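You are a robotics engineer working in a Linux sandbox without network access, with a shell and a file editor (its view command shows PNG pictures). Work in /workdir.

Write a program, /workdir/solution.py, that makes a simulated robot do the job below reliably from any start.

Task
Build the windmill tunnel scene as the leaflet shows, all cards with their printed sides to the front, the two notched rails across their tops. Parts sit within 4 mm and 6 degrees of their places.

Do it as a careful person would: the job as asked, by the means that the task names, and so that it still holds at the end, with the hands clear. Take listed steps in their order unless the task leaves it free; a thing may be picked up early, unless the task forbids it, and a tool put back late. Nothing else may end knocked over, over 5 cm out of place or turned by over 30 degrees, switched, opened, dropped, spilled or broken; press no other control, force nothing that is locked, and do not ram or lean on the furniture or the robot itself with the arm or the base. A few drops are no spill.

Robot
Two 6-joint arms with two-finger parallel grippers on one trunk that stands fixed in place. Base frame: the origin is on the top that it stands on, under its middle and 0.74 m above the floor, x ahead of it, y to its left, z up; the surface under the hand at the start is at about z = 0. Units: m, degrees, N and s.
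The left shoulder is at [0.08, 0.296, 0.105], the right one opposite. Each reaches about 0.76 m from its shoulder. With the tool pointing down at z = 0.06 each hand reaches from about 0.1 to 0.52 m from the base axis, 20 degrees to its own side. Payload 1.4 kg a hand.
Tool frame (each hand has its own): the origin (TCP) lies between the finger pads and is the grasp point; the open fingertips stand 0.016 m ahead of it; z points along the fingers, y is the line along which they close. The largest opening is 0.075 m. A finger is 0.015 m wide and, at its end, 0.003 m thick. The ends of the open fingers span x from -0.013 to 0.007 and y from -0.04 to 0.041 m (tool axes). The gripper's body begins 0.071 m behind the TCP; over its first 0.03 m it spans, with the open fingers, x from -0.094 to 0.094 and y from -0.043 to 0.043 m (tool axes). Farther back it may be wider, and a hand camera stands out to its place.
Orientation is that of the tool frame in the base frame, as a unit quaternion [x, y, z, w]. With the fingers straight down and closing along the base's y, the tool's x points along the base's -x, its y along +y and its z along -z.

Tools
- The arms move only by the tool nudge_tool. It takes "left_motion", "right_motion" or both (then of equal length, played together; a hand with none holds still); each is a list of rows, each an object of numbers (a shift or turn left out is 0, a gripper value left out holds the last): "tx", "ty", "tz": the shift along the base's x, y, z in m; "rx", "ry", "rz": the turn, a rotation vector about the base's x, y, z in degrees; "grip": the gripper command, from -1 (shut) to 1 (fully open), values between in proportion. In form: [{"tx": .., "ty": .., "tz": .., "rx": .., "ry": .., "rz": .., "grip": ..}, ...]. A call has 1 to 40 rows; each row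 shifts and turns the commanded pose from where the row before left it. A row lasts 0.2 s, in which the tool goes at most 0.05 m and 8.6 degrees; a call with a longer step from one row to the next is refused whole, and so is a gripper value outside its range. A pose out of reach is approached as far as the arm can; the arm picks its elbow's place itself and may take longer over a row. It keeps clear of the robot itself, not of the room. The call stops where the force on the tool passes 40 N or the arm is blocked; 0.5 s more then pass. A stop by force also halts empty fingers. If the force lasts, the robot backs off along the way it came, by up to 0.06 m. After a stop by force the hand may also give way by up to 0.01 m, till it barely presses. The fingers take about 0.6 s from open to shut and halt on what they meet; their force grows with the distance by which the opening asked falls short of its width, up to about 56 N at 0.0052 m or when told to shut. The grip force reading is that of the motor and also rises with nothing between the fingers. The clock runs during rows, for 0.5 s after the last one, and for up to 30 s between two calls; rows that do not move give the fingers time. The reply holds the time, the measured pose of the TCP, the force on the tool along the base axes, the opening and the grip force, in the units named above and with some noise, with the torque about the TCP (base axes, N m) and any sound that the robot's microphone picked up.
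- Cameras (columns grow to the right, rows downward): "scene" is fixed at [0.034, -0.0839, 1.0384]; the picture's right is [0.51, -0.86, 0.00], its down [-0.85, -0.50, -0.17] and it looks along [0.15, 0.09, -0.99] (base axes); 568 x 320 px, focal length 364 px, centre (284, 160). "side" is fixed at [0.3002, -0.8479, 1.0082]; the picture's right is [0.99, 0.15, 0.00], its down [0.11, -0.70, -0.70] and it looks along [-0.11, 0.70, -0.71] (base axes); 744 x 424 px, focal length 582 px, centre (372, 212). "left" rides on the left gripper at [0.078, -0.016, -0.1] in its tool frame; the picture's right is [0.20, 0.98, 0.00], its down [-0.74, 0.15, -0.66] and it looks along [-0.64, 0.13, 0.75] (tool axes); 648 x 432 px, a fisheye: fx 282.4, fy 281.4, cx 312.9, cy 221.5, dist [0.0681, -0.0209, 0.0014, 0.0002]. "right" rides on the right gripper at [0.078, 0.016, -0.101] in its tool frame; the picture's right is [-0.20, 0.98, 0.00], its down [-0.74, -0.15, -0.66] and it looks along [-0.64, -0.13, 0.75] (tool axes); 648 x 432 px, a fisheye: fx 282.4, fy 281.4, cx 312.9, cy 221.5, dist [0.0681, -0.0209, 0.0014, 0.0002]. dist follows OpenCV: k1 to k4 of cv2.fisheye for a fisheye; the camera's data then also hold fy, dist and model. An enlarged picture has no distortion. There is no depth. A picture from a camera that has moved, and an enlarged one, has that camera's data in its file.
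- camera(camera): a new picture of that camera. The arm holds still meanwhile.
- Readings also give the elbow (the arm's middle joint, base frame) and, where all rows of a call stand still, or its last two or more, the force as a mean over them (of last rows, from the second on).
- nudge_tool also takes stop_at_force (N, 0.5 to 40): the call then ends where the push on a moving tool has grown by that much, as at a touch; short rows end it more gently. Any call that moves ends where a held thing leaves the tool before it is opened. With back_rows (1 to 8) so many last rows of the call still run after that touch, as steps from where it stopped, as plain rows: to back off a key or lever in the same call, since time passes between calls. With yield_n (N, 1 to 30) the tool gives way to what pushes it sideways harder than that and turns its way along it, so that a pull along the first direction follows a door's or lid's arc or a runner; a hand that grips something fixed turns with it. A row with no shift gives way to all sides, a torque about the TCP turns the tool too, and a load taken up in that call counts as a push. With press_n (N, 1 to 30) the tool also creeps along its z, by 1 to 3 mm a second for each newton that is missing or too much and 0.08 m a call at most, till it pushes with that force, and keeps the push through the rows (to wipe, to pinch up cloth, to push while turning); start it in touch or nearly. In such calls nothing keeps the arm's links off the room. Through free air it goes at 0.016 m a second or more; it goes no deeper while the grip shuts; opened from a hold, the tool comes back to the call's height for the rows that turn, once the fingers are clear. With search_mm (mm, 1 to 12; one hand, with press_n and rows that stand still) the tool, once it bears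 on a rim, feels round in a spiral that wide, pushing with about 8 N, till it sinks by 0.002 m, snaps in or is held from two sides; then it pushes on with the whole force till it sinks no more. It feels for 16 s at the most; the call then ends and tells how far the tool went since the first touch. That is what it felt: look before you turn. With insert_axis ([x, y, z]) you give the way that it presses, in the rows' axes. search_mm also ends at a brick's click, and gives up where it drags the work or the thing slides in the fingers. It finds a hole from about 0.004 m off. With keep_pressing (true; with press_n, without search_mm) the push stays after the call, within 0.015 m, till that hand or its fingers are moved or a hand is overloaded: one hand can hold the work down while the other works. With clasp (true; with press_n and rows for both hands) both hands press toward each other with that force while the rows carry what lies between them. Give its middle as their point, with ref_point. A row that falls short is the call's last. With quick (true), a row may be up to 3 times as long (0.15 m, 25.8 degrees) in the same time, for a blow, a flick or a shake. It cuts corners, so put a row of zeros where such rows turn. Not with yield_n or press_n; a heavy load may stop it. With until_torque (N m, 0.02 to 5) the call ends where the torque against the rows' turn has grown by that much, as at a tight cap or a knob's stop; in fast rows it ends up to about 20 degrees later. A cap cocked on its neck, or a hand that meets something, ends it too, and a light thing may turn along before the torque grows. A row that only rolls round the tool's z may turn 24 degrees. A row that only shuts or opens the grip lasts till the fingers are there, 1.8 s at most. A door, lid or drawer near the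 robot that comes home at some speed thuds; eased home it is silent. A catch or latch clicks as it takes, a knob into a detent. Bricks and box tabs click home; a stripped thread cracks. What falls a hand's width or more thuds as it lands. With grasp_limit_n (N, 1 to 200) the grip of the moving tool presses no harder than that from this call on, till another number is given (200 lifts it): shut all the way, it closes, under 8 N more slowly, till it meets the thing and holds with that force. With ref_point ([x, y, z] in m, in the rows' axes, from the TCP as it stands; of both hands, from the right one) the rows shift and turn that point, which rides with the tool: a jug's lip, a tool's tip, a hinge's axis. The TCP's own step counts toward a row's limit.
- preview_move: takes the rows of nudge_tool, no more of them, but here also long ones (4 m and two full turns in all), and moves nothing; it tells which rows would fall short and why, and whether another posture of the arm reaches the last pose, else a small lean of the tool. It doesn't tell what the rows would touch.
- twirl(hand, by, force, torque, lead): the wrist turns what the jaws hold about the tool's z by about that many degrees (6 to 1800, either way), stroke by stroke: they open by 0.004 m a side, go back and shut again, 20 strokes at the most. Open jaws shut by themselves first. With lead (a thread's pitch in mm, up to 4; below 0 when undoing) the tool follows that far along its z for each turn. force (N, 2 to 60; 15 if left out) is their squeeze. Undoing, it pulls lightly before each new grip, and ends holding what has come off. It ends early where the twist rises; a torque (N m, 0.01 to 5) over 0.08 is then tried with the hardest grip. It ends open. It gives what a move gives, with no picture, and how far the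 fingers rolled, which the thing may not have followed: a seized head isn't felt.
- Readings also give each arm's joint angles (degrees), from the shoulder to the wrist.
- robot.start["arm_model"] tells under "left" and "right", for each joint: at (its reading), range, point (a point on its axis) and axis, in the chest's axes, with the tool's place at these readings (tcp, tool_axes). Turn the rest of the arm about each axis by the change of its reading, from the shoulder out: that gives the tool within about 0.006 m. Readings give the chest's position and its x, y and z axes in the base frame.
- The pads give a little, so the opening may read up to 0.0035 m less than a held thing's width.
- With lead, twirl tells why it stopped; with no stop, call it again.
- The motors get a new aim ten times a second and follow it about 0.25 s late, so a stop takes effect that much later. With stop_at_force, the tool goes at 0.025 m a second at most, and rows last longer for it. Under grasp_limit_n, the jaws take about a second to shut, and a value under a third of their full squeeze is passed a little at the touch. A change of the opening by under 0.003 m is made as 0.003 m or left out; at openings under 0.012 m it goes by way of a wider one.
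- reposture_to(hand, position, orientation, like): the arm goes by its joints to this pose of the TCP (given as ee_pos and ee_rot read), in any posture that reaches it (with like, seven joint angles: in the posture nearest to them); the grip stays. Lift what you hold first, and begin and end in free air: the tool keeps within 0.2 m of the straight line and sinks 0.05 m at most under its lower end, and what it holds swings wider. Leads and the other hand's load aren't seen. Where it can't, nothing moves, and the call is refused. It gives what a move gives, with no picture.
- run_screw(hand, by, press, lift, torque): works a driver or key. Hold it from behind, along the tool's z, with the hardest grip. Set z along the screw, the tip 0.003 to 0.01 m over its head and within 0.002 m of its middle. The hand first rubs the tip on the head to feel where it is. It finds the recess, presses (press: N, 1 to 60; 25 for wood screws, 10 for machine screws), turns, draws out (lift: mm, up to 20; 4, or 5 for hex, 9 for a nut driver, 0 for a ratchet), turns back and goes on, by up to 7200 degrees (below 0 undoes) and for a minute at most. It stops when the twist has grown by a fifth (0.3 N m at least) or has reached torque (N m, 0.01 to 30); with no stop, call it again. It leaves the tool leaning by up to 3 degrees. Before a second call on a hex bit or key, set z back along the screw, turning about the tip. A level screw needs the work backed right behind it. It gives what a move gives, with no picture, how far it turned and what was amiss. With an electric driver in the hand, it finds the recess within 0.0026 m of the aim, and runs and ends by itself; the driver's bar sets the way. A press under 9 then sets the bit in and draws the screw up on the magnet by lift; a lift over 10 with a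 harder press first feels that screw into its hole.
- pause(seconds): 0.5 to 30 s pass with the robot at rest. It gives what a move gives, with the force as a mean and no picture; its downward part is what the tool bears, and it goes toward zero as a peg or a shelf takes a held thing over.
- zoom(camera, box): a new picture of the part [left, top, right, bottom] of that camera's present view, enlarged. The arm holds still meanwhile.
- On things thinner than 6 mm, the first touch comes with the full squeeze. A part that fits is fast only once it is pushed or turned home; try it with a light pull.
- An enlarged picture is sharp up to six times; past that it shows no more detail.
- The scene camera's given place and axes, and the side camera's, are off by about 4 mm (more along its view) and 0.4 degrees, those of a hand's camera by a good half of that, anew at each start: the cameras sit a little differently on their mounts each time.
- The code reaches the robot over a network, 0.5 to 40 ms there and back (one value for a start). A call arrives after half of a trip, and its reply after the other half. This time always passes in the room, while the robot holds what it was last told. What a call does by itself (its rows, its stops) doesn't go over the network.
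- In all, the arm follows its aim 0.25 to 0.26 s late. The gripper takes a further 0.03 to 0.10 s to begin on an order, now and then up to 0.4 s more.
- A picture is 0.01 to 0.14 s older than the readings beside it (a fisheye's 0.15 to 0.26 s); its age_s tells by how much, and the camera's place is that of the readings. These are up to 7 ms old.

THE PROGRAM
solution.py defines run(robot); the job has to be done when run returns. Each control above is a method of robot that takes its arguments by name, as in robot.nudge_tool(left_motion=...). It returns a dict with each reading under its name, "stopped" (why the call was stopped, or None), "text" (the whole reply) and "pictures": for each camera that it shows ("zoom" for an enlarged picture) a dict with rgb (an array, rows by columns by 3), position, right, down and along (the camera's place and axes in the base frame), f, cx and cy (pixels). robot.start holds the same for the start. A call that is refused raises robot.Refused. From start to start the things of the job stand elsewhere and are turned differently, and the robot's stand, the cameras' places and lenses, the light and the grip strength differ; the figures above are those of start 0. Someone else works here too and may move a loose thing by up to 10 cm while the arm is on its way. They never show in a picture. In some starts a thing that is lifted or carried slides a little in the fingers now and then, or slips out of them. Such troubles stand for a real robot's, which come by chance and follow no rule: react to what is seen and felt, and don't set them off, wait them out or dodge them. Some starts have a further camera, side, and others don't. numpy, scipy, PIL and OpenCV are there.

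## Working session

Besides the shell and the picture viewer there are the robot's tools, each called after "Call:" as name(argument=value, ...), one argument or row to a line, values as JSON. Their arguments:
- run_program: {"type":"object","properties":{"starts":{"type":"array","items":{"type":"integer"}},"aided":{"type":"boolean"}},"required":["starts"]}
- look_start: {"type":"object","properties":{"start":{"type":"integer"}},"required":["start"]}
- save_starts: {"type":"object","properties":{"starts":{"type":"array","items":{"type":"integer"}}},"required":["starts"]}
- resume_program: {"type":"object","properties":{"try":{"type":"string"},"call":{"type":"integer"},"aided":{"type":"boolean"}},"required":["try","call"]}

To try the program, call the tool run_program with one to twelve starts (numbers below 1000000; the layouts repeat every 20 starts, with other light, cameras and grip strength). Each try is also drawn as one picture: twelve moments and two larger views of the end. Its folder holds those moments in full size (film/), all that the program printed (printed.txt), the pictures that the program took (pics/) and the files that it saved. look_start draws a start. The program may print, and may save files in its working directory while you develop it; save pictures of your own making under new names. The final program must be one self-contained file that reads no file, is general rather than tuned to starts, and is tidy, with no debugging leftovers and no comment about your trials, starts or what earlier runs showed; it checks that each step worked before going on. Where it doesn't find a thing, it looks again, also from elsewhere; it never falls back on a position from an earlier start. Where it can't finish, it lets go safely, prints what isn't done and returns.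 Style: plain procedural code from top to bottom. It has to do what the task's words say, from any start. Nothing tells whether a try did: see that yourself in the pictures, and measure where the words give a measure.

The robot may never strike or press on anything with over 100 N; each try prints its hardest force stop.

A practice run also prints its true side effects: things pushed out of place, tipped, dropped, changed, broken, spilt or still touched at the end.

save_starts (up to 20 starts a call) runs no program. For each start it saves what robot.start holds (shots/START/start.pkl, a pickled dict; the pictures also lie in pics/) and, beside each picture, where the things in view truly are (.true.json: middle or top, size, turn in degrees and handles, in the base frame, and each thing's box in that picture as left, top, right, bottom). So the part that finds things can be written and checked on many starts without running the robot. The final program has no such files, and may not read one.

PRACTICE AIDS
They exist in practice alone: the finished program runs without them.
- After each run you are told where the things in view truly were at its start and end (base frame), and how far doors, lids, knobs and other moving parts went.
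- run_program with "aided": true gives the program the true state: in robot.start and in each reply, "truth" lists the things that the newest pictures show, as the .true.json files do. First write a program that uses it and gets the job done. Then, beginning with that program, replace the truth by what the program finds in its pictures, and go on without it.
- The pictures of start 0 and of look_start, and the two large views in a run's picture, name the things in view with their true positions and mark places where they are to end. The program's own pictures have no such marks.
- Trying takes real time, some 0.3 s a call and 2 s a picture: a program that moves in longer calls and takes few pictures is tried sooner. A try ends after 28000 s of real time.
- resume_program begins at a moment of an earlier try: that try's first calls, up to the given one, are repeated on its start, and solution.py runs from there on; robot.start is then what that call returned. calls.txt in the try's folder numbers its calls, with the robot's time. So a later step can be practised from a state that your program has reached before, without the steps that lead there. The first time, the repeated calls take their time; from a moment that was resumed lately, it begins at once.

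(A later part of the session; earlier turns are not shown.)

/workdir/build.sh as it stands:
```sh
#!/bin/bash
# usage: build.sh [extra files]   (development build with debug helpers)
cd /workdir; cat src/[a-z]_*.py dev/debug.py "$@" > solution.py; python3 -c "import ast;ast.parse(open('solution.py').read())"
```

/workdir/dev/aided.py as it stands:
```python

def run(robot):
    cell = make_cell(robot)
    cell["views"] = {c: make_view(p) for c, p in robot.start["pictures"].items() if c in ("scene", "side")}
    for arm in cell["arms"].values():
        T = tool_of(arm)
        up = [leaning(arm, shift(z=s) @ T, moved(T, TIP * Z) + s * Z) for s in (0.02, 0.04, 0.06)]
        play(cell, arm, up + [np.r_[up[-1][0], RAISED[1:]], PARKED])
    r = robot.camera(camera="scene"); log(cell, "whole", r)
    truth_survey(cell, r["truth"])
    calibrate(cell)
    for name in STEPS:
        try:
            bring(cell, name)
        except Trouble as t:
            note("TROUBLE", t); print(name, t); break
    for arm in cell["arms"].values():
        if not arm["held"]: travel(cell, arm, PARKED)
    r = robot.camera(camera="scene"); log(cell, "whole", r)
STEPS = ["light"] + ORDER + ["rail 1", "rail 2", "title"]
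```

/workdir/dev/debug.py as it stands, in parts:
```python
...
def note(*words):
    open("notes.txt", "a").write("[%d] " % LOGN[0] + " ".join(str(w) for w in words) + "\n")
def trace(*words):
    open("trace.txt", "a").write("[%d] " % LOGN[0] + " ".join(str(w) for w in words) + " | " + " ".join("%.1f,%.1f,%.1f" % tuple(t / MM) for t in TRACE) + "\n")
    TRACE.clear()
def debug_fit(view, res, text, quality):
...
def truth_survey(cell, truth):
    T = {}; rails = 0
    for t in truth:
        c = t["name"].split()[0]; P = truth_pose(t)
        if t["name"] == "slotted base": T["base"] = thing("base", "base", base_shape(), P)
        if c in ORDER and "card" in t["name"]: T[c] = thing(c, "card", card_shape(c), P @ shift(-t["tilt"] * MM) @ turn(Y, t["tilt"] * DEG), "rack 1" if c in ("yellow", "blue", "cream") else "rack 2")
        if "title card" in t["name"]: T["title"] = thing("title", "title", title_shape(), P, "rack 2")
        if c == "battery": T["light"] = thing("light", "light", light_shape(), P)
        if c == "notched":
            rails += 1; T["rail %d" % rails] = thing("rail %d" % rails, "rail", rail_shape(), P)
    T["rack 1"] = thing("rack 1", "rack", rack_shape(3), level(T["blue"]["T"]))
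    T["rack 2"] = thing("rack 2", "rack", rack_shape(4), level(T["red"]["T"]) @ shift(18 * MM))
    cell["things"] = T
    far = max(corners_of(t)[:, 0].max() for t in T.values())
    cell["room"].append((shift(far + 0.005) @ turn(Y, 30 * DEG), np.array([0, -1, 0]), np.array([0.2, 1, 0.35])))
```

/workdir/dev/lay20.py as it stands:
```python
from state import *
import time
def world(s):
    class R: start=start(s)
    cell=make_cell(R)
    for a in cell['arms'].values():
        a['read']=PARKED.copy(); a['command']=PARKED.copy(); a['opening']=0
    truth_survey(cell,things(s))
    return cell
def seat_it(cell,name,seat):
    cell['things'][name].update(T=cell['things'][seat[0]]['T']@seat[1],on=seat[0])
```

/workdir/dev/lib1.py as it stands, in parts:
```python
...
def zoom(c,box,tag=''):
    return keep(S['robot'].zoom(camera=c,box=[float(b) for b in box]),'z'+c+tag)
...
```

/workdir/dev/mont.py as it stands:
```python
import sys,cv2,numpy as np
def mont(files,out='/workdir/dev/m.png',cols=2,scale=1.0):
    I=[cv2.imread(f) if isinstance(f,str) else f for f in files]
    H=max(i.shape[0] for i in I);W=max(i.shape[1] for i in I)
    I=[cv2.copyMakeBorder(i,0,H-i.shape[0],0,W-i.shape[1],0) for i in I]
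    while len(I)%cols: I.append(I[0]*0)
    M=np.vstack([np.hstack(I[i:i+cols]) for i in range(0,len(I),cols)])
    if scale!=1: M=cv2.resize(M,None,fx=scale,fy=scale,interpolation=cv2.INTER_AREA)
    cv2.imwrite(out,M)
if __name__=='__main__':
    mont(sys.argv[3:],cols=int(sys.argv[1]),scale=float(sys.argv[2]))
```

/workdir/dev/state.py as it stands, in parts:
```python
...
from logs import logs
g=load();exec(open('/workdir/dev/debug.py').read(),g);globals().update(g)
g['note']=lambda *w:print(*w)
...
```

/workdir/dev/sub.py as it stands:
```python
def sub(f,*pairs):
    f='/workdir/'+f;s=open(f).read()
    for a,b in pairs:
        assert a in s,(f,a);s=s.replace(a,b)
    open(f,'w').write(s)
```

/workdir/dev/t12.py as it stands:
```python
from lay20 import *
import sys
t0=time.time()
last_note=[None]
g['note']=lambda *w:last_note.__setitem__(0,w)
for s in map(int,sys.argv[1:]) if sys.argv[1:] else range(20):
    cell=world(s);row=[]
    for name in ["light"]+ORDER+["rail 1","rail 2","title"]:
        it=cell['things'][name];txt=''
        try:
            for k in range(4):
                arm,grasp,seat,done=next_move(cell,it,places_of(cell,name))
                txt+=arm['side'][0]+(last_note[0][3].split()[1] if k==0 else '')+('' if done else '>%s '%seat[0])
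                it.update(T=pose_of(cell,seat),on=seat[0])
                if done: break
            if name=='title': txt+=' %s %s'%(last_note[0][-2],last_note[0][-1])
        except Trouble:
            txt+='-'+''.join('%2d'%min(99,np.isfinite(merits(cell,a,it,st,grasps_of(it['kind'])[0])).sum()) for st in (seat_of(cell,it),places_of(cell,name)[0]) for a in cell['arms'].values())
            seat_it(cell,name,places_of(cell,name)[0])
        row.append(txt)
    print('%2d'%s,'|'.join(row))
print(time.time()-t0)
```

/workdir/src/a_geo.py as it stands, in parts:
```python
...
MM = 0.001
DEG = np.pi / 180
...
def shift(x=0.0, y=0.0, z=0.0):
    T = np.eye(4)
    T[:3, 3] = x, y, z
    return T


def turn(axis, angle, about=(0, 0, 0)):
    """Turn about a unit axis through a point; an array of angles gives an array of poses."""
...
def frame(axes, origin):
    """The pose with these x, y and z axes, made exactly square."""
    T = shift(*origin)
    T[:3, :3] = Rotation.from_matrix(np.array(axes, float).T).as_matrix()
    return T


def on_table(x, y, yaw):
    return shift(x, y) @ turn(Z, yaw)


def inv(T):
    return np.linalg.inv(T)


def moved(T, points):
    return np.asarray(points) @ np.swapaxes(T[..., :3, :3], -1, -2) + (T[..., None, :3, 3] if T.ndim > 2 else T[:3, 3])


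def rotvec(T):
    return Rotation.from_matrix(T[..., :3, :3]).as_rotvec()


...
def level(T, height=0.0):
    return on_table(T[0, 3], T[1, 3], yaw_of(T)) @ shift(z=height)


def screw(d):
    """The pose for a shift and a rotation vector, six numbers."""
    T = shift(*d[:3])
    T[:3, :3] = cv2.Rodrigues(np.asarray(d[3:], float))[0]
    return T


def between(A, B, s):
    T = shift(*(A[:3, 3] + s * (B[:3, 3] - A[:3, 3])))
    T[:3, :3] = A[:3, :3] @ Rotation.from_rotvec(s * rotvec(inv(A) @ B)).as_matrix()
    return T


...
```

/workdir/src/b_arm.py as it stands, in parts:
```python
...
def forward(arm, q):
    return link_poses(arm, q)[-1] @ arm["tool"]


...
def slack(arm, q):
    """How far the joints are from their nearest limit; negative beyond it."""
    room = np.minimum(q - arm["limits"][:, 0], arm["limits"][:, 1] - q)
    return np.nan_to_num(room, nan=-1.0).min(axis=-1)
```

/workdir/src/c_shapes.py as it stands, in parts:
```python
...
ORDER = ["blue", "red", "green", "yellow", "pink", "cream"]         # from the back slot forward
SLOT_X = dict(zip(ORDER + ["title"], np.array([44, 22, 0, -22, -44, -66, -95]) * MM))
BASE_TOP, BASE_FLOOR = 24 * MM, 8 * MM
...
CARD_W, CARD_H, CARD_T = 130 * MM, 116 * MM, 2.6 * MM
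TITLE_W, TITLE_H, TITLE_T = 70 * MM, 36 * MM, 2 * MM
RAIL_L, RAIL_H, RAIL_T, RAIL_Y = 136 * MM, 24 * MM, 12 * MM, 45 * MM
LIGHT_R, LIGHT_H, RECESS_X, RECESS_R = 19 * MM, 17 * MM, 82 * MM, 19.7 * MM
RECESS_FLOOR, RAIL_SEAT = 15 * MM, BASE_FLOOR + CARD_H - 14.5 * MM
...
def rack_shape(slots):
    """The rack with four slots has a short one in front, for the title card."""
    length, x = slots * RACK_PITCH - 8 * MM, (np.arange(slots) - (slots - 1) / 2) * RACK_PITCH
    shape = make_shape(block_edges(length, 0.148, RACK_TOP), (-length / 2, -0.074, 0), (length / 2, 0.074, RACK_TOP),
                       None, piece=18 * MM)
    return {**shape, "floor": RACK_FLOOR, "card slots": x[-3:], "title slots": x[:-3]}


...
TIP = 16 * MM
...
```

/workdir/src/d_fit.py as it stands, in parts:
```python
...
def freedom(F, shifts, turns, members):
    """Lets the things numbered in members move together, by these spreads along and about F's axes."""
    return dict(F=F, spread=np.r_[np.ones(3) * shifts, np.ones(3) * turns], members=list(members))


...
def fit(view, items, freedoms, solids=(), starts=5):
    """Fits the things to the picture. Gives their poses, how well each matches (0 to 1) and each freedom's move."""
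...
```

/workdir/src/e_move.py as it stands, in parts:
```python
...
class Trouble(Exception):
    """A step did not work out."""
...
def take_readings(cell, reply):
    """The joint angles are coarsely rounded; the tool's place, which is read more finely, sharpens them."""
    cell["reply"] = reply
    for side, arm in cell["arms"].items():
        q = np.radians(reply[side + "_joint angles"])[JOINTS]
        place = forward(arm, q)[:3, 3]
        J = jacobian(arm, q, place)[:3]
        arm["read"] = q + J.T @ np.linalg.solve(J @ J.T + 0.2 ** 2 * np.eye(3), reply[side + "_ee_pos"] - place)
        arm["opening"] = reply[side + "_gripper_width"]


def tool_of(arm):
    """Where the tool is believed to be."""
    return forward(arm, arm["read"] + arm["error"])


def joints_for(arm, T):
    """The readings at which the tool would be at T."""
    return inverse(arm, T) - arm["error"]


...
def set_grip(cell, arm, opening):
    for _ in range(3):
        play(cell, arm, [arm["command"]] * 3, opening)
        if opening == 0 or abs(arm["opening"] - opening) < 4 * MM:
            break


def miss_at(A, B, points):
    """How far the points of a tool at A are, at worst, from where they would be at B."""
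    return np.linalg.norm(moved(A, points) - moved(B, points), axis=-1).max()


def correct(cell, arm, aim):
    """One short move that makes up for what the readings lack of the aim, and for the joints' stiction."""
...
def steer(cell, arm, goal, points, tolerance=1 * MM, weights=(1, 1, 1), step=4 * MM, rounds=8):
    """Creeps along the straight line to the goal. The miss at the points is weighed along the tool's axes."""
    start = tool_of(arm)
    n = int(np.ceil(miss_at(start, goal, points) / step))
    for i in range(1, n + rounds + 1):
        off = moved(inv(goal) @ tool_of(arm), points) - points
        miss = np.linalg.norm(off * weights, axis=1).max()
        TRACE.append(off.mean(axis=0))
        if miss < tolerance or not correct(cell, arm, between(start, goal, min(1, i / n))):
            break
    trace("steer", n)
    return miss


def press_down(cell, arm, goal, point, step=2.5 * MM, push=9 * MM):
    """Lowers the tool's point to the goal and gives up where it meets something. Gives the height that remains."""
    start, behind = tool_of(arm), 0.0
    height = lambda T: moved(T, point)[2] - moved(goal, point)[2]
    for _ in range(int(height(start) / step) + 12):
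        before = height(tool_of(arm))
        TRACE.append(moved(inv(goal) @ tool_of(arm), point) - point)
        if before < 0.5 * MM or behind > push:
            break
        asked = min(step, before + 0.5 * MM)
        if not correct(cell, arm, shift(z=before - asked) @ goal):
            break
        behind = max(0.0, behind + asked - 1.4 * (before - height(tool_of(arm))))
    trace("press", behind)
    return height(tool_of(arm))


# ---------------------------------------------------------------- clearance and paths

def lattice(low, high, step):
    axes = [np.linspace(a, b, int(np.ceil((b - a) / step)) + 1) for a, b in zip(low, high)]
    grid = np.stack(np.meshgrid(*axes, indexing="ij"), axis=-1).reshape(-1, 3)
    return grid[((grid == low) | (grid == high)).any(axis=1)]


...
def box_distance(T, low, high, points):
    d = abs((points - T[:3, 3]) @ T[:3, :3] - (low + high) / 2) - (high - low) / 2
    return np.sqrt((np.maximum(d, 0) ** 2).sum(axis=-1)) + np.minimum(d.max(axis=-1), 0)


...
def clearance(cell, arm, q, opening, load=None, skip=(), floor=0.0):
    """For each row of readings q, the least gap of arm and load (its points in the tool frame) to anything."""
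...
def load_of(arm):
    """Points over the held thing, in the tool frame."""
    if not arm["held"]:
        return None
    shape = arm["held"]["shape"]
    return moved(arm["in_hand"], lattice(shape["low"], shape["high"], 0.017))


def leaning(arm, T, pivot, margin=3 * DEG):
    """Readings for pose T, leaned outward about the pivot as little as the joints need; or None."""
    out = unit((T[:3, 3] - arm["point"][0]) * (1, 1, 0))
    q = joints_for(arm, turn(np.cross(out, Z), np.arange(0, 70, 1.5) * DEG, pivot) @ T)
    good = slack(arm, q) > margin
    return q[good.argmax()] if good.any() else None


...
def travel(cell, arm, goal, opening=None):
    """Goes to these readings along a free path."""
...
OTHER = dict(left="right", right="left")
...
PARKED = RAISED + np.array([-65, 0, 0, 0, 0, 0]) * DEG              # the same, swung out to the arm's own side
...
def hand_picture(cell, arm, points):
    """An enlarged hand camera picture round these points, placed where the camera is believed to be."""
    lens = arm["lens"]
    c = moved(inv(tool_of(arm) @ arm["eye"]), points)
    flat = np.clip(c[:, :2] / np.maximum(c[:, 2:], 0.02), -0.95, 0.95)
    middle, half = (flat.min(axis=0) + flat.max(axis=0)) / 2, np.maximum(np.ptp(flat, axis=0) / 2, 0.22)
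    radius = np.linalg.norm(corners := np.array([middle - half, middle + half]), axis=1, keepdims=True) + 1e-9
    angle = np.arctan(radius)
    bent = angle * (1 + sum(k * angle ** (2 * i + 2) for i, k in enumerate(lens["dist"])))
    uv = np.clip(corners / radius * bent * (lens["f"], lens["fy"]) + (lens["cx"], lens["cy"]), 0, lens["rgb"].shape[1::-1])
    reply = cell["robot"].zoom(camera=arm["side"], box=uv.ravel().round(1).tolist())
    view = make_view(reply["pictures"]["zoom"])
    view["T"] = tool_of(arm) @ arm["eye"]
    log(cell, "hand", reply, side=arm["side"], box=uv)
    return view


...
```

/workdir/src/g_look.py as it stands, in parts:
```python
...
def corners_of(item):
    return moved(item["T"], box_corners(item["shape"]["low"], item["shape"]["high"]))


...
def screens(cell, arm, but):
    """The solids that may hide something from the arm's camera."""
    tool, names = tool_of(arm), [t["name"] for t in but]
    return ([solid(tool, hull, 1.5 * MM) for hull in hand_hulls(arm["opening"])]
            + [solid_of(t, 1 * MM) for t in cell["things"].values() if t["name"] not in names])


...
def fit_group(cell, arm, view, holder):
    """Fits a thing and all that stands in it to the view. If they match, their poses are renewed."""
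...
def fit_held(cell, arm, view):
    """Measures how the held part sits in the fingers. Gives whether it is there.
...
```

```bash
cd /workdir && cat > src/h_task.py <<'E'


# ---------------------------------------------------------------- grasps and seats
# A seat is the name of a base or rack, or None for the table, with a pose in that thing's frame.

# For each kind: the opening to come and go with, and how far the part is lifted to be out of its seat.
OPENING = dict(card=14 * MM, title=8 * MM, rail=26 * MM, light=52 * MM)
LIFT = dict(card=20 * MM, title=20 * MM, rail=19 * MM, light=14 * MM)


def grasps_of(kind):
    """Tool poses in the part's frame, and what each costs."""
    if kind == "card":
        spots = [(shift(0, y * MM, CARD_H - 18 * MM) @ turn(X, tilt * DEG) @ turn(Z, side * np.pi / 2),
                  (y / 45) ** 2 + (tilt / 40) ** 2 + 0.5 * min(max(0, side * tilt) / 20, 1.5) ** 2)
                 for y in range(-30, 31, 15) for tilt in range(-45, 46, 5) for side in (-1, 1)]
    elif kind == "title":
        spots = [(shift(0, y * MM, TITLE_H - 9 * MM) @ turn(X, tilt * DEG) @ turn(Z, side * np.pi / 2), (y / 40) ** 2)
                 for y in (-27, -18, -9, 0, 9, 18, 27) for tilt in range(-56, 57, 4) for side in (-1, 1)
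                 if abs(tilt) < 35 or y * tilt < 0 and abs(y) > 20]
    elif kind == "rail":
        spots = [(shift(x * MM, 0, RAIL_H - 10 * MM + 7 * MM * abs(np.sin(tilt * DEG))) @ turn(Y, tilt * DEG) @ turn(Z, side),
                  (x / 30) ** 2 + (tilt / 30) ** 2)
                 for x in (-22, 0, 22) for tilt in range(-40, 41, 5) for side in (0, np.pi)]
    else:
        spots = [(shift(z=BASE_TOP - RECESS_FLOOR + 1.5 * MM + 7 * MM * abs(np.sin(tilt * DEG))) @ turn(Z, yaw * DEG) @ turn(Y, tilt * DEG),
                  (tilt / 20) ** 2) for yaw in range(0, 360, 20) for tilt in range(-30, 31, 10)]
    return np.array([T @ turn(Y, np.pi) @ shift(z=-TIP) for T, _ in spots]), np.array([cost for _, cost in spots])


def pose_of(cell, seat):
    return cell["things"][seat[0]]["T"] @ seat[1] if seat[0] else seat[1]


def seat_of(cell, item):
    """Where the part stands, with the lean that it has in its slot taken out."""
    if not item["on"]:
        return None, item["T"]
    local = inv(cell["things"][item["on"]]["T"]) @ item["T"]
    return item["on"], level(local, local[2, 3])


def ways_of(kind, seat):
    """The ways into or out of a seat: the part's lowest and highest pose in the seat's frame, and a cost.

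    A card may lean as far as its slot allows, which extends the arm's reach. The title card's slot lies so
    close to the cards and rails that the hand may have to lean away and let the card slide home by itself."""
    up = shift(z=LIFT[kind])
    ways = [(np.eye(4), up, 0.0)]
    if kind == "card":
        ways += [(turn(Y, s * 1.2 * DEG), up @ turn(Y, s * 4 * DEG), 0.6) for s in (-1, 1)]
    if kind == "title" and seat[0] == "base":
        ways += [(shift(z=short * MM) @ turn(Y, -lean * DEG), up @ turn(Y, -lean * DEG), lean / 12)
                 for lean, short in ((4, 8), (7, 10.5), (10, 11.5))]
    return ways


def merits(cell, arm, item, seat, grasps):
    """For each way and grasp, how comfortably the arm can take the part from this seat or set it there."""
    kind, rows = item["kind"], []
    skip = [item["name"]] + (ORDER if kind == "rail" and seat[0] else [seat[0]] if kind in ("light", "title") else [])
    for *ends, cost in ways_of(kind, seat):
        low, high = [joints_for(arm, pose_of(cell, seat) @ end @ grasps) for end in ends]
        room = np.minimum(slack(arm, low), slack(arm, high))
        room = np.minimum(room, np.nan_to_num(np.minimum(low, high)[:, 2]) - 24 * DEG)
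        merit, good = np.full(len(grasps), -np.inf), room > 1 * DEG
        if good.any():
            gap = clearance(cell, arm, low[good], OPENING[kind], skip=skip, floor=-5 * MM)
            merit[good] = np.where(gap > 1 * MM, -5 * DEG / (room[good] + 1 * DEG) - 8 * MM / (abs(gap) + 1 * MM), -np.inf)
        rows.append(merit - cost)
    return np.array(rows)


def places_of(cell, name):
    """Where the part belongs on the base; a list, as some parts may be turned."""
    if name == "light":
        return [("base", shift(RECESS_X, 0, RECESS_FLOOR) @ turn(Z, yaw * DEG)) for yaw in range(0, 360, 20)]
    if name.startswith("rail"):
        taken = [np.sign(seat_of(cell, t)[1][1, 3]) for t in cell["things"].values()
                 if t["kind"] == "rail" and t["on"] and t["name"] != name]
        return [("base", shift(-11 * MM, side * RAIL_Y, RAIL_SEAT) @ turn(Z, yaw))
                for side in (-1, 1) for yaw in (0, np.pi) if side not in taken]
    return [("base", shift(SLOT_X[name], 0, BASE_FLOOR))]


def stations(cell, item):
    """Free slots, or free spots on the table, where the part can be put down to be taken anew."""
    others = [t for t in cell["things"].values() if t is not item]
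    if item["kind"] in ("card", "title"):
        seats = [(t["name"], shift(x, 0, t["shape"]["floor"]) @ turn(Z, yaw)) for t in others if t["kind"] in ("base", "rack")
                 for x in t["shape"][item["kind"] + " slots"] for yaw in (0, np.pi)]
        return [s for s in seats if all(np.linalg.norm(pose_of(cell, s)[:3, 3] - t["T"][:3, 3]) > 8 * MM
                                        for t in others if t["on"])]
    seats = [(None, on_table(x, y, yaw * DEG)) for x in (0.15, 0.2, 0.25, 0.3) for y in np.arange(-0.15, 0.31, 0.075)
             for yaw in (range(0, 360, 45) if item["kind"] == "rail" else [0])]
    outline = lattice(item["shape"]["low"], item["shape"]["high"], 0.017)
    return [s for s in seats if all(box_distance(t["T"], t["shape"]["low"], t["shape"]["high"], moved(s[1], outline)).min() > 0.025
                                    for t in others)]


def next_move(cell, item, places):
    """The arm, grasp and seat with which the part's best route to one of its places begins.

    If no single grasp serves well both where it is and where it belongs, the route leads over stations."""
    arms, (grasps, cost) = list(cell["arms"].values()), grasps_of(item["kind"])
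    rated = lambda seats: np.array([[merits(cell, arm, item, seat, grasps).max(axis=0) - cost / 2 for arm in arms]
                                    for seat in seats])
    source, seats = rated([seat_of(cell, item)])[0], list(places)
    table, onward = rated(seats), np.zeros(len(seats))
    if (source + table).max() < -4.5 and (free := stations(cell, item)):
        seats, table, onward = seats + free, np.vstack([table, rated(free)]), np.r_[onward, [-np.inf] * len(free)]
        for _ in range(2):
            best = (table + onward[:, None, None]).max(axis=0)
            onward = np.maximum(onward, (table + best).max(axis=(1, 2)) - 1)
    total = source + table + onward[:, None, None]
    if not np.isfinite(total.max()):
        raise Trouble("no grasp for the %s" % item["name"])
    seat, arm, grasp = np.unravel_index(total.argmax(), total.shape)
    note("==", item["name"], arms[arm]["side"], "merit %.1f %.1f" % (total.max(), onward[seat]), seats[seat][0], seats[seat][1][:2, 3] / MM, grasps[grasp][:3, 2], moved(grasps[grasp], TIP * Z) / MM)
    return arms[arm], grasps[grasp], seats[seat], seat < len(places)


def best_way(cell, arm, item, seat, grasp):
    """The part's lowest and highest pose in the seat's frame for this grasp."""
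    merit = merits(cell, arm, item, seat, grasp[None])[:, 0]
    note("  way", merit)
    return ways_of(item["kind"], seat)[merit.argmax()][:2]
E
cd dev && python3 - <<'E'
from sub import sub
sub('src/c_shapes.py',('''"card slots": x[-3:], "title slots": x[:-3]}''','''"card slots": x[-3:], "title slots": x}'''))
sub('dev/debug.py',('''    far = max(corners_of(t)[:, 0].max() for t in T.values())
''','''    far = max(corners_of(t)[:, 0].max() for t in T.values())
    far = max([far] + [t["centre"][0] + 0.165 for t in truth if "spacing" in t["name"]])
'''))
sub('dev/t12.py',("if name=='title': txt+=' %s %s'%(last_note[0][-2],last_note[0][-1])","if name=='title': txt+=' %s %s'%(last_note[0][-2],last_note[0][-1]); best_way(cell,arm,it,seat,grasp);txt+=str(last_note[0][1])"),
("places_of(cell,name)[0]) for a","places_of(cell,name)[0]) for a"))
E
python3 t12.py
```

```text
 0 l-1.8|l-1.7|l-3.1|l-3.0|l-1.9|l-2.7|l-1.9|r-3.5|l-1.2|r-2.3 [ 0.   0.3 -0.9] [ 0.  9. 27.][-inf -inf -2.8 -1.9]
 1 l-1.4|l-1.8|r-3.2|r-3.3|l-2.1|r-2.6|l-2.0|l-2.1|l-1.3|r-2.3 [ 0.   0.3 -0.9] [ 0.  9. 27.][-inf -inf -2.8 -1.9]
 2 l-1.3|l-2.0|r-3.4|r-3.3|l-2.1|r-2.5|l-2.2|l-1.3|l-1.5|r-2.2 [ 0.   0.3 -0.9] [ 0.  9. 27.][-inf -inf -2.8 -1.8]
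 3 l-1.1|l-1.8|r-2.5|r-2.8|l-1.9|r-2.2|l-2.5|l-1.4|l-1.4|l-2.7 [ 0.  -0.3 -1. ] [ 0.  0. 27.][-inf -inf -inf -2.1]
 4 l-1.1|l-1.9|l-2.7|l-3.4|l-2.0|r-2.7|l-2.3|l-2.9|l-1.2|r-2.3 [ 0.   0.3 -0.9] [ 0.  9. 27.][-inf -inf -2.8 -1.9]
 5 l-2.6|l-1.7|r-2.8|r-2.7|l-2.0|r-2.1|l-2.2|l-1.4|l-1.4|r-2.3 [ 0.   0.3 -0.9] [ 0.  9. 27.][-inf -inf -2.8 -1.8]
 6 l-1.5|l-1.6|l-2.5|r-2.9|l-1.9|r-2.4|l-1.9|l-2.7|l-1.2|r-2.3 [ 0.   0.3 -0.9] [ 0.  9. 27.][-inf -inf -2.8 -1.9]
 7 l-1.1|l-1.7|r-6.4>base l|r-6.8>base l|l-2.4|l-6.5>rack 1 l|l-2.9|l-1.3|l-1.4|l-5.2>rack 1 l [ 0.   0.6 -0.8] [  0. -27.  27.][-inf -2.2 -1.6 -1.7]
 8 l-1.2|l-2.2|l-2.9|l-3.9|l-2.1|l-3.1|l-2.4|l-1.2|l-1.4|r-2.3 [ 0.   0.3 -0.9] [ 0.  9. 27.][-inf -inf -2.8 -1.9]
 9 l-1.3|l-2.0|r-3.5|r-3.4|l-2.0|r-2.6|l-2.4|l-1.4|l-1.4|r-2.3 [ 0.   0.3 -0.9] [ 0.  9. 27.][-inf -inf -2.8 -1.9]
10 l-1.3|l-2.5|l-3.2|l-3.7|l-2.3|l-3.0|l-2.9|l-1.3|l-1.5|r-2.3 [ 0.   0.3 -0.9] [ 0.  9. 27.][-inf -inf -2.8 -1.9]
11 r-1.6|l-2.2|r-2.9|r-2.8|l-2.1|r-2.2|l-2.1|l-1.9|r-1.9|r-2.3 [ 0.   0.3 -0.9] [ 0.  9. 27.][-inf -inf -2.8 -1.8]
12 l-1.1|l-2.0|l-2.8|r-3.3|l-2.0|r-2.5|l-2.3|l-2.7|l-1.3|r-2.2 [ 0.   0.3 -0.9] [ 0.  9. 27.][-inf -inf -2.8 -1.8]
13 l-1.2|l-2.7|r-3.8|r-3.7|l-2.3|r-2.9|l-2.7|l-1.4|l-1.5|r-2.3 [ 0.   0.3 -0.9] [ 0.  9. 27.][-inf -inf -2.8 -1.9]
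14 l-1.3|l-2.2|l-3.7|l-4.1|l-2.2|l-3.6|l-2.6|l-1.3|l-1.5|r-2.3 [ 0.   0.3 -0.9] [ 0.  9. 27.][-inf -inf -2.8 -1.9]
15 l-1.2|l-2.3|l-3.1|r-3.6|l-2.1|r-2.9|l-2.6|l-2.0|l-1.3|r-2.2 [ 0.   0.3 -0.9] [ 0.  9. 27.][-inf -inf -2.8 -1.9]
16 l-1.2|l-2.1|r-3.2|r-3.3|l-2.1|r-2.5|l-2.4|l-1.2|l-1.4|r-2.2 [ 0.   0.3 -0.9] [ 0.  9. 27.][-inf -inf -2.8 -1.8]
17 l-1.1|l-2.3|r-4.9|r-6.7>rack 2 l|l-2.7|r-5.9>rack 2 l|l-3.4|l-1.3|l-2.0|r-4.9>rack 2 l [ 0.   0.8 -0.6] [  0. -27.  27.][-inf -inf -2.3 -2. ]
18 l-1.2|l-2.0|r-3.2|r-3.4|l-2.0|r-2.6|l-2.2|l-1.2|l-1.3|r-2.3 [ 0.   0.3 -0.9] [ 0.  9. 27.][-inf -inf -2.8 -1.9]
19 l-1.2|l-1.8|l-2.9|l-3.4|l-1.9|l-2.8|l-2.0|l-1.4|l-1.2|r-2.3 [ 0.   0.3 -0.9] [ 0.  9. 27.][-inf -inf -2.8 -1.9]
33.01636290550232
```

```bash
cd /workdir && cat > src/i_do.py <<'E'


# ---------------------------------------------------------------- taking and setting a part

FINGERTIPS = np.array([[-8 * MM, 0, TIP], [8 * MM, 0, TIP]])
# What to add to the aim, across and along the slot, when a part has not gone in.
RETRIES = np.array([(0, 0), (0, 0), (0, 1.6), (0, -1.6), (1.2, 0), (-1.2, 0), (0, 3), (0, -3)]) * MM


def foot_of(item):
    """The two ends of the part's underside, in its own frame."""
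    along = np.argmax(item["shape"]["high"][:2])
    return np.outer([-1, 1], np.eye(3)[along] * item["shape"]["high"][along])


def hover(cell, arm, T, pivot, opening=None):
    """Travels to pose T, or as near to it as the joints and a safe gap to all things allow."""
    spots = [leaning(arm, T @ shift(y=side * MM), pivot) for side in (0, 6, -6, 12, -12)]
    spots = [q for q in spots if q is not None]
    if not spots:
        raise Trouble("out of the %s arm's reach" % arm["side"])
    gaps = clearance(cell, arm, spots, opening or arm["opening"], load_of(arm))
    travel(cell, arm, spots[np.minimum(gaps, 11 * MM).round(3).argmax()], opening)


def reachable(arm, T, pivot):
    """Pose T, leaned about a point of the tool as far as the joints need."""
    q = leaning(arm, T, moved(T, pivot), 0.7 * DEG)
    if q is None:
        raise Trouble("out of the %s arm's reach" % arm["side"])
    return forward(arm, q + arm["error"])


def look_at(cell, arm, item, holder):
    """Takes a picture of the part and its holder, and renews the poses of all that stands in the holder."""
    view = hand_picture(cell, arm, np.vstack([corners_of(t) for t in (item, holder) if t]))
    if arm["held"] and not fit_held(cell, arm, view):
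        raise Trouble("the %s isn't in the hand" % item["name"])
    if holder and not fit_group(cell, arm, view, holder):
        raise Trouble("the %s isn't where it was" % holder["name"])
    return view


def take(cell, arm, item, grasp):
    kind, holder = item["kind"], cell["things"][item["on"] or item["name"]]
    low, high = best_way(cell, arm, item, seat_of(cell, item), grasp)
    overlap = item["shape"]["high"][2] - moved(grasp, TIP * Z)[2]
    above = shift(z=overlap + (34 if kind == "light" else 16) * MM)
    goal = pose_of(cell, seat_of(cell, item)) @ low @ grasp
    for _ in range(3):
        hover(cell, arm, above @ goal, moved(above @ goal, TIP * Z), OPENING[kind])
        look_at(cell, arm, item, holder)
        if item["match"] < 0.35:
            raise Trouble("the %s isn't where it was" % item["name"])
        goal = pose_of(cell, seat_of(cell, item)) @ low @ grasp
        if miss_at(tool_of(arm), above @ goal, FINGERTIPS) < 25 * MM:
            break
    astride = shift(*(moved(item["T"] @ grasp, TIP * Z) - moved(goal, TIP * Z))) @ goal
    steer(cell, arm, reachable(arm, shift(z=overlap + 3 * MM) @ astride, TIP * Z), FINGERTIPS, 1.2 * MM, (0.5, 1, 0.3), 8 * MM)
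    steer(cell, arm, reachable(arm, astride, TIP * Z), FINGERTIPS, 1 * MM, (0.7, 1, 0.7), 5 * MM)
    if steer(cell, arm, goal, FINGERTIPS, 1 * MM, (0.6, 1, 0.6)) > 4 * MM:
        raise Trouble("the fingers don't get round the %s" % item["name"])
    set_grip(cell, arm, 0)
    note("took", item["name"], "opening %.1f" % (arm["opening"] / MM))
    off = inv(tool_of(arm)) @ goal
    in_hand = screw(np.r_[off[:3, 3] * (1, 0, 1), rotvec(off) * (0, 1, 0)]) @ inv(grasp)
    out = pose_of(cell, seat_of(cell, item)) @ high @ inv(in_hand)
    arm.update(held=item, in_hand=in_hand, as_taken=in_hand)
    item["on"] = None
    steer(cell, arm, out, moved(in_hand, foot_of(item)), 2 * MM, step=4 * MM, rounds=2)
    look_at(cell, arm, item, None)


def line_up(cell, arm, seat, high, offset):
    """Brings the held part, by sight, right over its seat."""
    item, holder = arm["held"], cell["things"].get(seat[0])
    for look in range(5):
        look_at(cell, arm, item, holder)
        goal, foot = pose_of(cell, seat) @ offset @ high @ inv(arm["in_hand"]), moved(arm["in_hand"], foot_of(item))
        off = moved(inv(pose_of(cell, seat) @ offset) @ item["T"], foot_of(item)) - foot_of(item)
        note("  look", (off / MM).round(1).tolist())
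        if look and abs(off[:, :2]).max() < 1.6 * MM:
            break
        steer(cell, arm, goal, foot, 0.8 * MM, (0.6, 1, 0.3))


def lower_into(cell, arm, seat):
    """Lines the held part up and lowers it into its seat; lifts it and tries again where it doesn't go in."""
    item = arm["held"]
    low, high = best_way(cell, arm, item, seat, inv(arm["in_hand"]))
    tool_at = lambda T: pose_of(cell, seat) @ T @ inv(arm["in_hand"])
    T = shift(z=9 * MM) @ tool_at(high)
    hover(cell, arm, T, (T @ arm["in_hand"])[:3, 3])
    for across, along in RETRIES:
        offset = shift(across, along) if item["kind"] != "rail" else shift(along, across)
        line_up(cell, arm, seat, high, offset)
        left = press_down(cell, arm, tool_at(offset @ high), tool_at(shift(z=-2 * MM) @ low), arm["in_hand"][:3, 3]) - 2 * MM
        note("  left %.1f" % (left / MM))
        if left < max(0.4 * (high[2, 3] - low[2, 3] - 4 * MM), 1.5 * MM):
            return
        steer(cell, arm, tool_at(shift(z=1 * MM) @ high), moved(arm["in_hand"], foot_of(item)), 2 * MM, rounds=3)
    raise Trouble("the %s doesn't go into its place" % item["name"])


def withdraw(cell, arm, item):
    """Draws the open fingers up off the part."""
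    rise = max(corners_of(item)[:, 2].max() - moved(tool_of(arm), TIP * Z)[2], 0) + 8 * MM
    steer(cell, arm, reachable(arm, shift(z=rise) @ tool_of(arm), TIP * Z), FINGERTIPS, 3 * MM, step=5 * MM, rounds=2)


def set_down(cell, arm, seat):
    item = arm["held"]
    lower_into(cell, arm, seat)
    set_grip(cell, arm, OPENING[item["kind"]])
    arm["held"] = None
    item.update(T=pose_of(cell, seat), on=seat[0])
    holder = cell["things"][seat[0] or item["name"]]
    if item["kind"] == "title":
        look_at(cell, arm, item, holder)
        note("  open", "match %.2f" % item["match"], "height %.1f" % (height_of(cell, arm, hand_picture(cell, arm, corners_of(item)), item) / MM))
    withdraw(cell, arm, item)
    view = look_at(cell, arm, item, holder)
    note("  set", item["name"], "match %.2f" % item["match"], "height %.1f" % (height_of(cell, arm, view, item) / MM), (inv(pose_of(cell, seat)) @ item["T"])[:3, 3] / MM, rotvec(inv(pose_of(cell, seat)) @ item["T"]) / DEG)


def height_of(cell, arm, view, item):
    """How far the part's higher end stands above its seat."""
    start = item["T"] @ shift(z=4 * MM)
    free = freedom(start, np.array([0.6, 1, 6]) * MM, np.array([2, 3, 0.2]) * DEG, [0])
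    found = fit(view, [dict(item, T=start)], [free], screens(cell, arm, [item]), 6)
    debug_fit(view, found, "height", found["match"][0])
    return moved(inv(item["T"]) @ found["poses"][0], foot_of(item))[:, 2].max()


def bring(cell, name):
    item = cell["things"][name]
    for _ in range(4):
        arm, grasp, seat, final = next_move(cell, item, places_of(cell, name))
        other = cell["arms"][OTHER[arm["side"]]]
        if abs(other["read"] - PARKED).max() > 5 * DEG:
            travel(cell, other, PARKED)
        take(cell, arm, item, grasp)
        set_down(cell, arm, seat)
        if final:
            return
E
cd dev && python3 - <<'E'
from sub import sub
s=open('../src/e_move.py').read()
i=s.index('def press_down');j=s.index('# ---------------------------------------------------------------- clearance and paths')
s=s[:i]+'''def press_down(cell, arm, start, goal, point, step=2.5 * MM, push=11 * MM):
    """Lowers the tool's point from start to goal and gives up where it meets something. Gives the height that remains."""
    height, behind = lambda T: moved(T, point)[2] - moved(goal, point)[2], 0.0
    for _ in range(int(height(start) / step) + 12):
        before = height(tool_of(arm))
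        TRACE.append(moved(inv(goal) @ tool_of(arm), point) - point)
        if before < 0.5 * MM or behind > push:
            break
        asked = min(step, before + 0.5 * MM)
        aim = between(goal, start, np.clip((before - asked) / height(start), 0, 1))
        if not correct(cell, arm, shift(z=before - asked - height(aim)) @ aim):
            break
        behind = max(0.0, behind + asked - 1.4 * (before - height(tool_of(arm))))
    trace("press", behind)
    return height(tool_of(arm))


'''+s[j:]
open('../src/e_move.py','w').write(s)
sub('src/e_move.py',('''    n = int(np.ceil(miss_at(start, goal, points) / step))''','''    n = max(1, int(np.ceil(miss_at(start, goal, points) / step)))'''),
('''    reply = cell["robot"].zoom(camera=arm["side"]''','''    reply = cell["robot"].zoom(camera=arm["side"]'''),
('''        arm["opening"] = reply[side + "_gripper_width"]
''','''        arm["opening"] = reply[side + "_gripper_width"]
        if arm["held"]:
            arm["held"]["T"] = tool_of(arm) @ arm["in_hand"]
'''))
sub('src/g_look.py',('''    if item["kind"] in ("card", "title"):
''','''    if item["kind"] == "title":
        return freedom(item["T"], np.array([0.3, 1, 0.1]) * MM, np.array([0.05, 2.5, 0.3]) * DEG, [index])
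    if item["kind"] == "card":
'''))
E
cd .. && ./build.sh dev/aided.py
```

```text
(no output)
```

Call:
run_program(
  starts=[0,3],
  aided=true,
)

```text
start 0: the program ran to its end; ended at 456 s after 415 calls; force stops 0; side effects: none; picture: runs/013_start0/film.png
truly, at the start (base frame, m): slotted base middle [0.353, 0.106, 0.012], turned -89.0 degrees; cream arch card middle [0.392, 0.311, 0.063], turned -67.0 degrees; pink tulip card middle [0.32, -0.136, 0.063], turned -56.0 degrees; yellow fence card middle [0.325, 0.284, 0.063], turned -67.0 degrees; green tree card middle [0.35, -0.116, 0.063], turned -56.0 degrees; red windmill card middle [0.291, -0.157, 0.063], turned -56.0 degrees; blue sky card middle [0.358, 0.298, 0.063], turned -67.0 degrees; white title card middle [0.26, -0.178, 0.023], turned -56.0 degrees; battery tea light middle [0.077, 0.074, 0.018], turned -74.0 degrees; notched top rail middle [0.161, 0.311, 0.012], turned 22.0 degrees; notched top rail middle [0.222, 0.279, 0.012], turned 1.0 degrees; card rack middle [0.36, 0.298, 0.01], turned -67.0 degrees; spacing stick middle [0.31, -0.29, 0.007], turned 0.0 degrees; spacing stick middle [0.31, -0.345, 0.007], turned 0.0 degrees; letter t block middle [0.39, -0.417, 0.012], turned -90.0 degrees; letter d block middle [0.315, -0.417, 0.012], turned -90.0 degrees
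truly, at the end (base frame, m): slotted base middle [0.353, 0.106, 0.012], turned -89.0 degrees; cream arch card middle [0.287, 0.105, 0.066], turned -89.0 degrees; pink tulip card middle [0.309, 0.105, 0.066], turned -89.0 degrees; yellow fence card middle [0.331, 0.106, 0.066], turned -89.0 degrees; green tree card middle [0.353, 0.106, 0.066], turned -89.0 degrees; red windmill card middle [0.375, 0.107, 0.066], turned -89.0 degrees; blue sky card middle [0.399, 0.106, 0.066], turned -89.0 degrees; white title card middle [0.26, -0.178, 0.023], turned -56.0 degrees; battery tea light middle [0.434, 0.108, 0.033], turned 169.0 degrees; notched top rail middle [0.149, 0.153, 0.012], turned -90.0 degrees; notched top rail middle [0.222, 0.279, 0.012], turned 1.0 degrees; thumb nut middle [0.177, -0.48, 0.006], turned 90.0 degrees; red clamp bar middle [0.188, -0.63, 0.005], turned -90.0 degrees; letter e block middle [0.24, -0.485, 0.012], turned -90.0 degrees; brad tin middle [0.255, 0.655, 0.008], turned -80.0 degrees; letter n block middle [0.24, -0.417, 0.012], turned -90.0 degrees
rail 1 the left arm is blocked

start 3: the program ran to its end; ended at 298 s after 304 calls; force stops 0; side effects: tunnel red is still touched; picture: runs/013_start3/film.png
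truly, at the start (base frame, m): slotted base middle [0.221, 0.113, 0.012], turned -87.0 degrees; cream arch card middle [0.45, 0.279, 0.063], turned -96.0 degrees; pink tulip card middle [0.41, -0.121, 0.063], turned -100.0 degrees; yellow fence card middle [0.379, 0.286, 0.063], turned -96.0 degrees; green tree card middle [0.446, -0.127, 0.063], turned -100.0 degrees; red windmill card middle [0.375, -0.115, 0.063], turned -100.0 degrees; blue sky card middle [0.414, 0.283, 0.063], turned -96.0 degrees; white title card middle [0.337, -0.108, 0.023], turned -100.0 degrees; battery tea light middle [0.204, -0.025, 0.018], turned -104.0 degrees; notched top rail middle [0.186, 0.285, 0.012], turned -8.0 degrees; notched top rail middle [0.274, 0.294, 0.012], turned 9.0 degrees; spacing stick middle [0.36, -0.29, 0.007], turned 0.0 degrees; card rack middle [0.416, 0.283, 0.01], turned -96.0 degrees; spacing stick middle [0.36, -0.345, 0.007], turned 0.0 degrees; letter d block middle [0.365, -0.417, 0.012], turned -90.0 degrees; letter t block middle [0.44, -0.417, 0.012], turned -90.0 degrees
truly, at the end (base frame, m): slotted base middle [0.221, 0.112, 0.012], turned -87.0 degrees; cream arch card middle [0.45, 0.279, 0.063], turned -96.0 degrees; pink tulip card middle [0.41, -0.121, 0.063], turned -100.0 degrees; yellow fence card middle [0.378, 0.286, 0.063], turned -96.0 degrees; green tree card middle [0.445, -0.127, 0.063], turned -100.0 degrees; red windmill card middle [0.244, 0.109, 0.087], turned -88.0 degrees; blue sky card middle [0.265, 0.114, 0.066], turned -87.0 degrees; white title card middle [0.337, -0.108, 0.023], turned -100.0 degrees; battery tea light middle [0.303, 0.116, 0.033], turned 112.0 degrees; notched top rail middle [0.186,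 0.285, 0.012], turned -8.0 degrees; notched top rail middle [0.274, 0.294, 0.012], turned 9.0 degrees; card rack middle [0.416, 0.283, 0.01], turned -95.0 degrees; thumb nut middle [0.227, -0.48, 0.006], turned 90.0 degrees; red clamp bar middle [0.238, -0.63, 0.005], turned -90.0 degrees; card rack middle [0.391, -0.117, 0.01], turned -100.0 degrees; letter e block middle [0.29, -0.485, 0.012], turned -90.0 degrees
red the red doesn't go into its place
```

```bash
cd /workdir; cut -c1-170 runs/013_start0/notes.txt | tail -42; echo; cut -c1-170 runs/013_start3/notes.txt | tail -38
```

```text
[38]   set yellow match 0.87 height 0.3 [0.2 0.3 0. ] [ 0.   0.5 -0.1]
[38] == pink left merit -2.6 0.0 base [-44.   0.] [ 0.  -0.3 -0.9] [ 0. 15. 98.]
[38]   way [-0.6 -1.3 -1.1]
[39] took pink opening 1.8
[40]   held 0.86 wide 0.87 apart 0.2
[40]   way [-1.2 -1.5 -2.2]
[41]   held 0.85 wide 0.85 apart 0.6
[41]   look [[-0.6, 2.3, 30.8], [-0.7, 2.3, 32.2]]
[42]   held 0.85 wide 0.85 apart 0.4
[42]   look [[0.4, 0.3, 20.1], [0.4, 0.3, 19.8]]
[42]   left 0.3
[43]   set pink match 0.82 height 1.1 [0.3 0.1 0. ] [ 0.   0.7 -0.1]
[43] == cream left merit -1.8 0.0 base [-66.   0.] [ 0.  -0.1 -1. ] [ 0.  0. 98.]
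[43]   way [-0.7 -1.1 -2. ]
[44] took cream opening 1.8
[45]   held 0.86 wide 0.86 apart 0.1
[45]   way [-1.1 -1.5 -2. ]
[46]   held 0.90 wide 0.90 apart 0.1
[46]   look [[-3.4, 0.3, 29.7], [-2.9, 0.3, 29.4]]
[47]   held 0.91 wide 0.91 apart 0.1
[47]   look [[-2.4, -0.4, 19.3], [-2.1, -0.4, 19.6]]
[48]   held 0.88 wide 0.88 apart 0.2
[48]   look [[1.0, -0.5, 21.7], [1.4, -0.5, 21.6]]
[48]   left -0.5
[49]   set cream match 0.87 height 0.6 [0.1 0.5 0. ] [ 0. -0.  0.]
[49] == rail 1 left merit -4.0 -2.2 None [150. 150.] [ 0.3  0.  -0.9] [ 0.   0.  16.4]
[49]   way [-0.8]
[50] took rail 1 opening 11.4
[51]   held 0.56 wide 0.62 apart 7.4
[51]   way [-0.6]
[52]   held 0.49 wide 0.66 apart 4.8
[52]   look [[1.3, 2.2, 34.6], [1.3, 3.4, 34.7]]
[53]   held 0.70 wide 0.69 apart 0.1
[53]   look [[-0.4, -0.5, 19.9], [-0.4, -0.6, 19.7]]
[53]   left 2.3
[54]   set rail 1 match 0.74 height 2.2 [-0.9  0.6 -1.5] [-1.  -0.  -0.2]
[54] == rail 1 left merit -1.2 0.0 base [-11.  45.] [ 0.2  0.  -1. ] [ 0.   0.  15.2]
[54]   way [-0.6]
[54] cut short: None ["left hand out of reach, approached as far as the arm can: row 15 (row 15: the arm would meet the robot's body; short by 0.001 m and 5.0 degrees)"]
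[54] cut short: None ["left hand out of reach, approached as far as the arm can: row 1 (row 1: the arm would meet the robot's body; short by 0.003 m and 7.0 degrees)"]
[54] cut short: None ["left hand out of reach, approached as far as the arm can: row 1 (row 1: the arm would meet the robot's body; short by 0.002 m and 7.0 degrees)"]
[54] TROUBLE the left arm is blocked

[30]   held 0.77 wide 0.79 apart 2.7
[30]   look [[-2.1, 0.5, 19.7], [-1.5, 0.5, 19.6]]
[31]   held 0.78 wide 0.78 apart 1.2
[31]   look [[1.9, -1.0, 21.6], [1.1, -1.0, 21.2]]
[32]   held 0.76 wide 0.75 apart 1.1
[32]   look [[1.5, -0.1, 21.3], [1.4, -0.1, 20.5]]
[32]   left 15.5
[33]   held 0.78 wide 0.79 apart 0.3
[33]   look [[-2.5, -1.2, 20.3], [-1.4, -1.2, 20.6]]
[34]   held 0.77 wide 0.78 apart 0.7
[34]   look [[-0.4, 1.0, 19.2], [-0.7, 1.0, 19.5]]
[34]   left 15.0
[35]   held 0.76 wide 0.76 apart 3.4
[35]   look [[1.5, 3.0, 20.9], [1.4, 3.0, 21.3]]
[36]   held 0.81 wide 0.81 apart 0.2
[36]   look [[0.0, -1.1, 20.3], [1.0, -1.1, 19.9]]
[36]   left 16.6
[37]   held 0.75 wide 0.78 apart 0.9
[37]   look [[-3.0, 1.1, 19.6], [-3.1, 1.1, 20.0]]
[38]   held 0.82 wide 0.82 apart 0.9
[38]   look [[0.2, 0.1, 18.5], [0.1, 0.1, 19.3]]
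[38]   left 16.8
[39]   held 0.76 wide 0.77 apart 1.5
[39]   look [[-3.2, 4.8, 18.4], [-3.7, 4.8, 21.1]]
[40]   held 0.78 wide 0.79 apart 1.0
[40]   look [[-1.1, -0.9, 20.2], [-0.4, -0.9, 19.9]]
[40]   left 15.6
[41]   held 0.78 wide 0.78 apart 1.1
[41]   look [[-1.5, 0.0, 19.0], [-1.9, 0.0, 20.3]]
[42]   held 0.77 wide 0.77 apart 0.2
[42]   look [[-0.6, 0.0, 20.1], [-0.1, 0.0, 20.4]]
[42]   left 14.2
[43]   held 0.79 wide 0.80 apart 1.3
[43]   look [[0.6, 1.4, 20.8], [0.3, 1.4, 20.1]]
[44]   held 0.79 wide 0.80 apart 1.2
[44]   look [[-1.1, -0.8, 20.4], [-0.7, -0.8, 20.2]]
[44]   left 15.8
[44] TROUBLE the red doesn't go into its place
```

```bash
cd /workdir && grep -E "^\[(28|29|30|31|32|34|36|38)\]" runs/013_start3/trace.txt | cut -c1-330; sed -n 18,32p runs/013_start3/notes.txt | cut -c1-150; python3 dev/mont.py 2 1 runs/013_start3/fit034.jpg runs/013_start3/fit042.jpg
```

```text
[28] steer 1 | 2.1,-0.7,-3.1 -1.2,-0.6,1.4 1.5,-0.5,1.7 0.2,0.0,-1.4
[29] press 0.012013498518309497 | -13.5,0.8,-18.5 -16.0,1.3,-18.7 -9.3,-1.0,-16.7 -11.2,0.6,-15.8 -10.4,-0.4,-14.3 -10.1,0.0,-14.4 -10.3,0.1,-14.2 -10.3,0.1,-14.0 -10.0,0.0,-13.6
[29] steer 2 | 3.4,-0.0,5.1 3.5,0.3,4.8 2.8,0.7,3.9 3.0,1.2,3.5 -0.2,-1.4,1.2
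[30] steer 1 | 0.6,-1.8,0.0 -0.1,-1.0,-0.6 -2.5,1.3,-1.6 0.6,0.4,1.4 0.1,0.8,-0.7 3.0,-0.6,1.0 1.1,-1.2,0.1 -0.4,-1.4,0.0 -0.7,0.7,-0.1
[31] steer 1 | -1.6,1.5,-0.6 -1.9,1.1,-0.0 0.6,-1.0,1.0 0.2,0.7,-0.5 -0.5,-0.4,-0.5
[32] press 0.012640818762222648 | -13.4,1.6,-18.6 -13.2,1.1,-18.0 -10.2,-0.6,-16.2 -9.9,0.2,-15.3 -10.3,-0.1,-14.8 -10.1,0.1,-14.8 -9.9,0.8,-14.6 -10.0,0.5,-14.5 -9.9,0.6,-14.4
[32] steer 2 | 3.4,0.5,4.4 3.5,0.4,4.2 3.1,0.4,3.9 3.1,0.8,3.3 -0.4,-0.7,2.4
[34] press 0.01153337045851555 | -10.4,-0.5,-18.8 -12.8,1.2,-17.5 -10.0,-0.4,-15.3 -9.7,0.0,-15.5 -9.9,-0.0,-14.9 -10.0,0.0,-14.8 -10.7,-0.3,-13.6 -10.5,-0.2,-13.4
[34] steer 2 | 3.0,-0.3,5.2 2.7,-0.2,5.2 2.3,0.2,4.3 5.6,-0.7,1.2 1.4,1.2,-0.6
[36] press 0.012507954636510124 | -15.0,0.6,-16.4 -15.7,1.5,-15.6 -11.6,1.2,-16.2 -12.4,0.5,-14.8 -12.8,0.1,-13.9 -13.1,0.2,-13.7 -13.0,0.1,-13.7 -13.1,0.4,-13.4
[36] steer 2 | 0.2,0.3,5.3 0.5,0.4,5.0 0.8,0.8,4.4 4.9,-0.4,0.8 2.7,-2.5,0.7
[38] press 0.011991332884944172 | -12.0,1.4,-17.1 -12.4,3.2,-15.5 -11.8,3.1,-15.6 -12.6,2.2,-14.9 -12.7,2.1,-14.8 -12.3,2.6,-14.9 -12.9,2.9,-13.8
[38] steer 2 | 0.4,2.8,5.0 0.7,3.2,4.4 1.4,1.6,3.8 3.2,-2.5,1.3 5.1,-6.7,-1.5
[20]   way [-0.6 -1.1 -1.4]
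[21]   held 0.85 wide 0.86 apart 0.5
[21]   look [[0.4, 2.2, 28.2], [0.9, 2.2, 29.4]]
[22]   held 0.86 wide 0.86 apart 0.4
[22]   look [[0.3, 0.1, 21.5], [0.1, 0.1, 21.9]]
[22]   left -0.5
[23]   set blue match 0.78 height -0.1 [-0.1  0.2 -0. ] [-0.   0.5 -0.1]
[23] == red left merit -3.7 0.0 base [22.  0.] [ 0.  -0.6 -0.8] [ 0.  0. 98.]
[23]   way [-0.6 -1.1 -inf]
[24] took red opening 1.9
[25]   held 0.79 wide 0.79 apart 2.3
[25]   way [-1.3 -1.6 -2.3]
[26]   held 0.75 wide 0.77 apart 2.3
[26]   look [[-3.6, 0.1, 30.8], [-2.7, 0.1, 30.9]]
[27]   held 0.80 wide 0.81 apart 0.2
```

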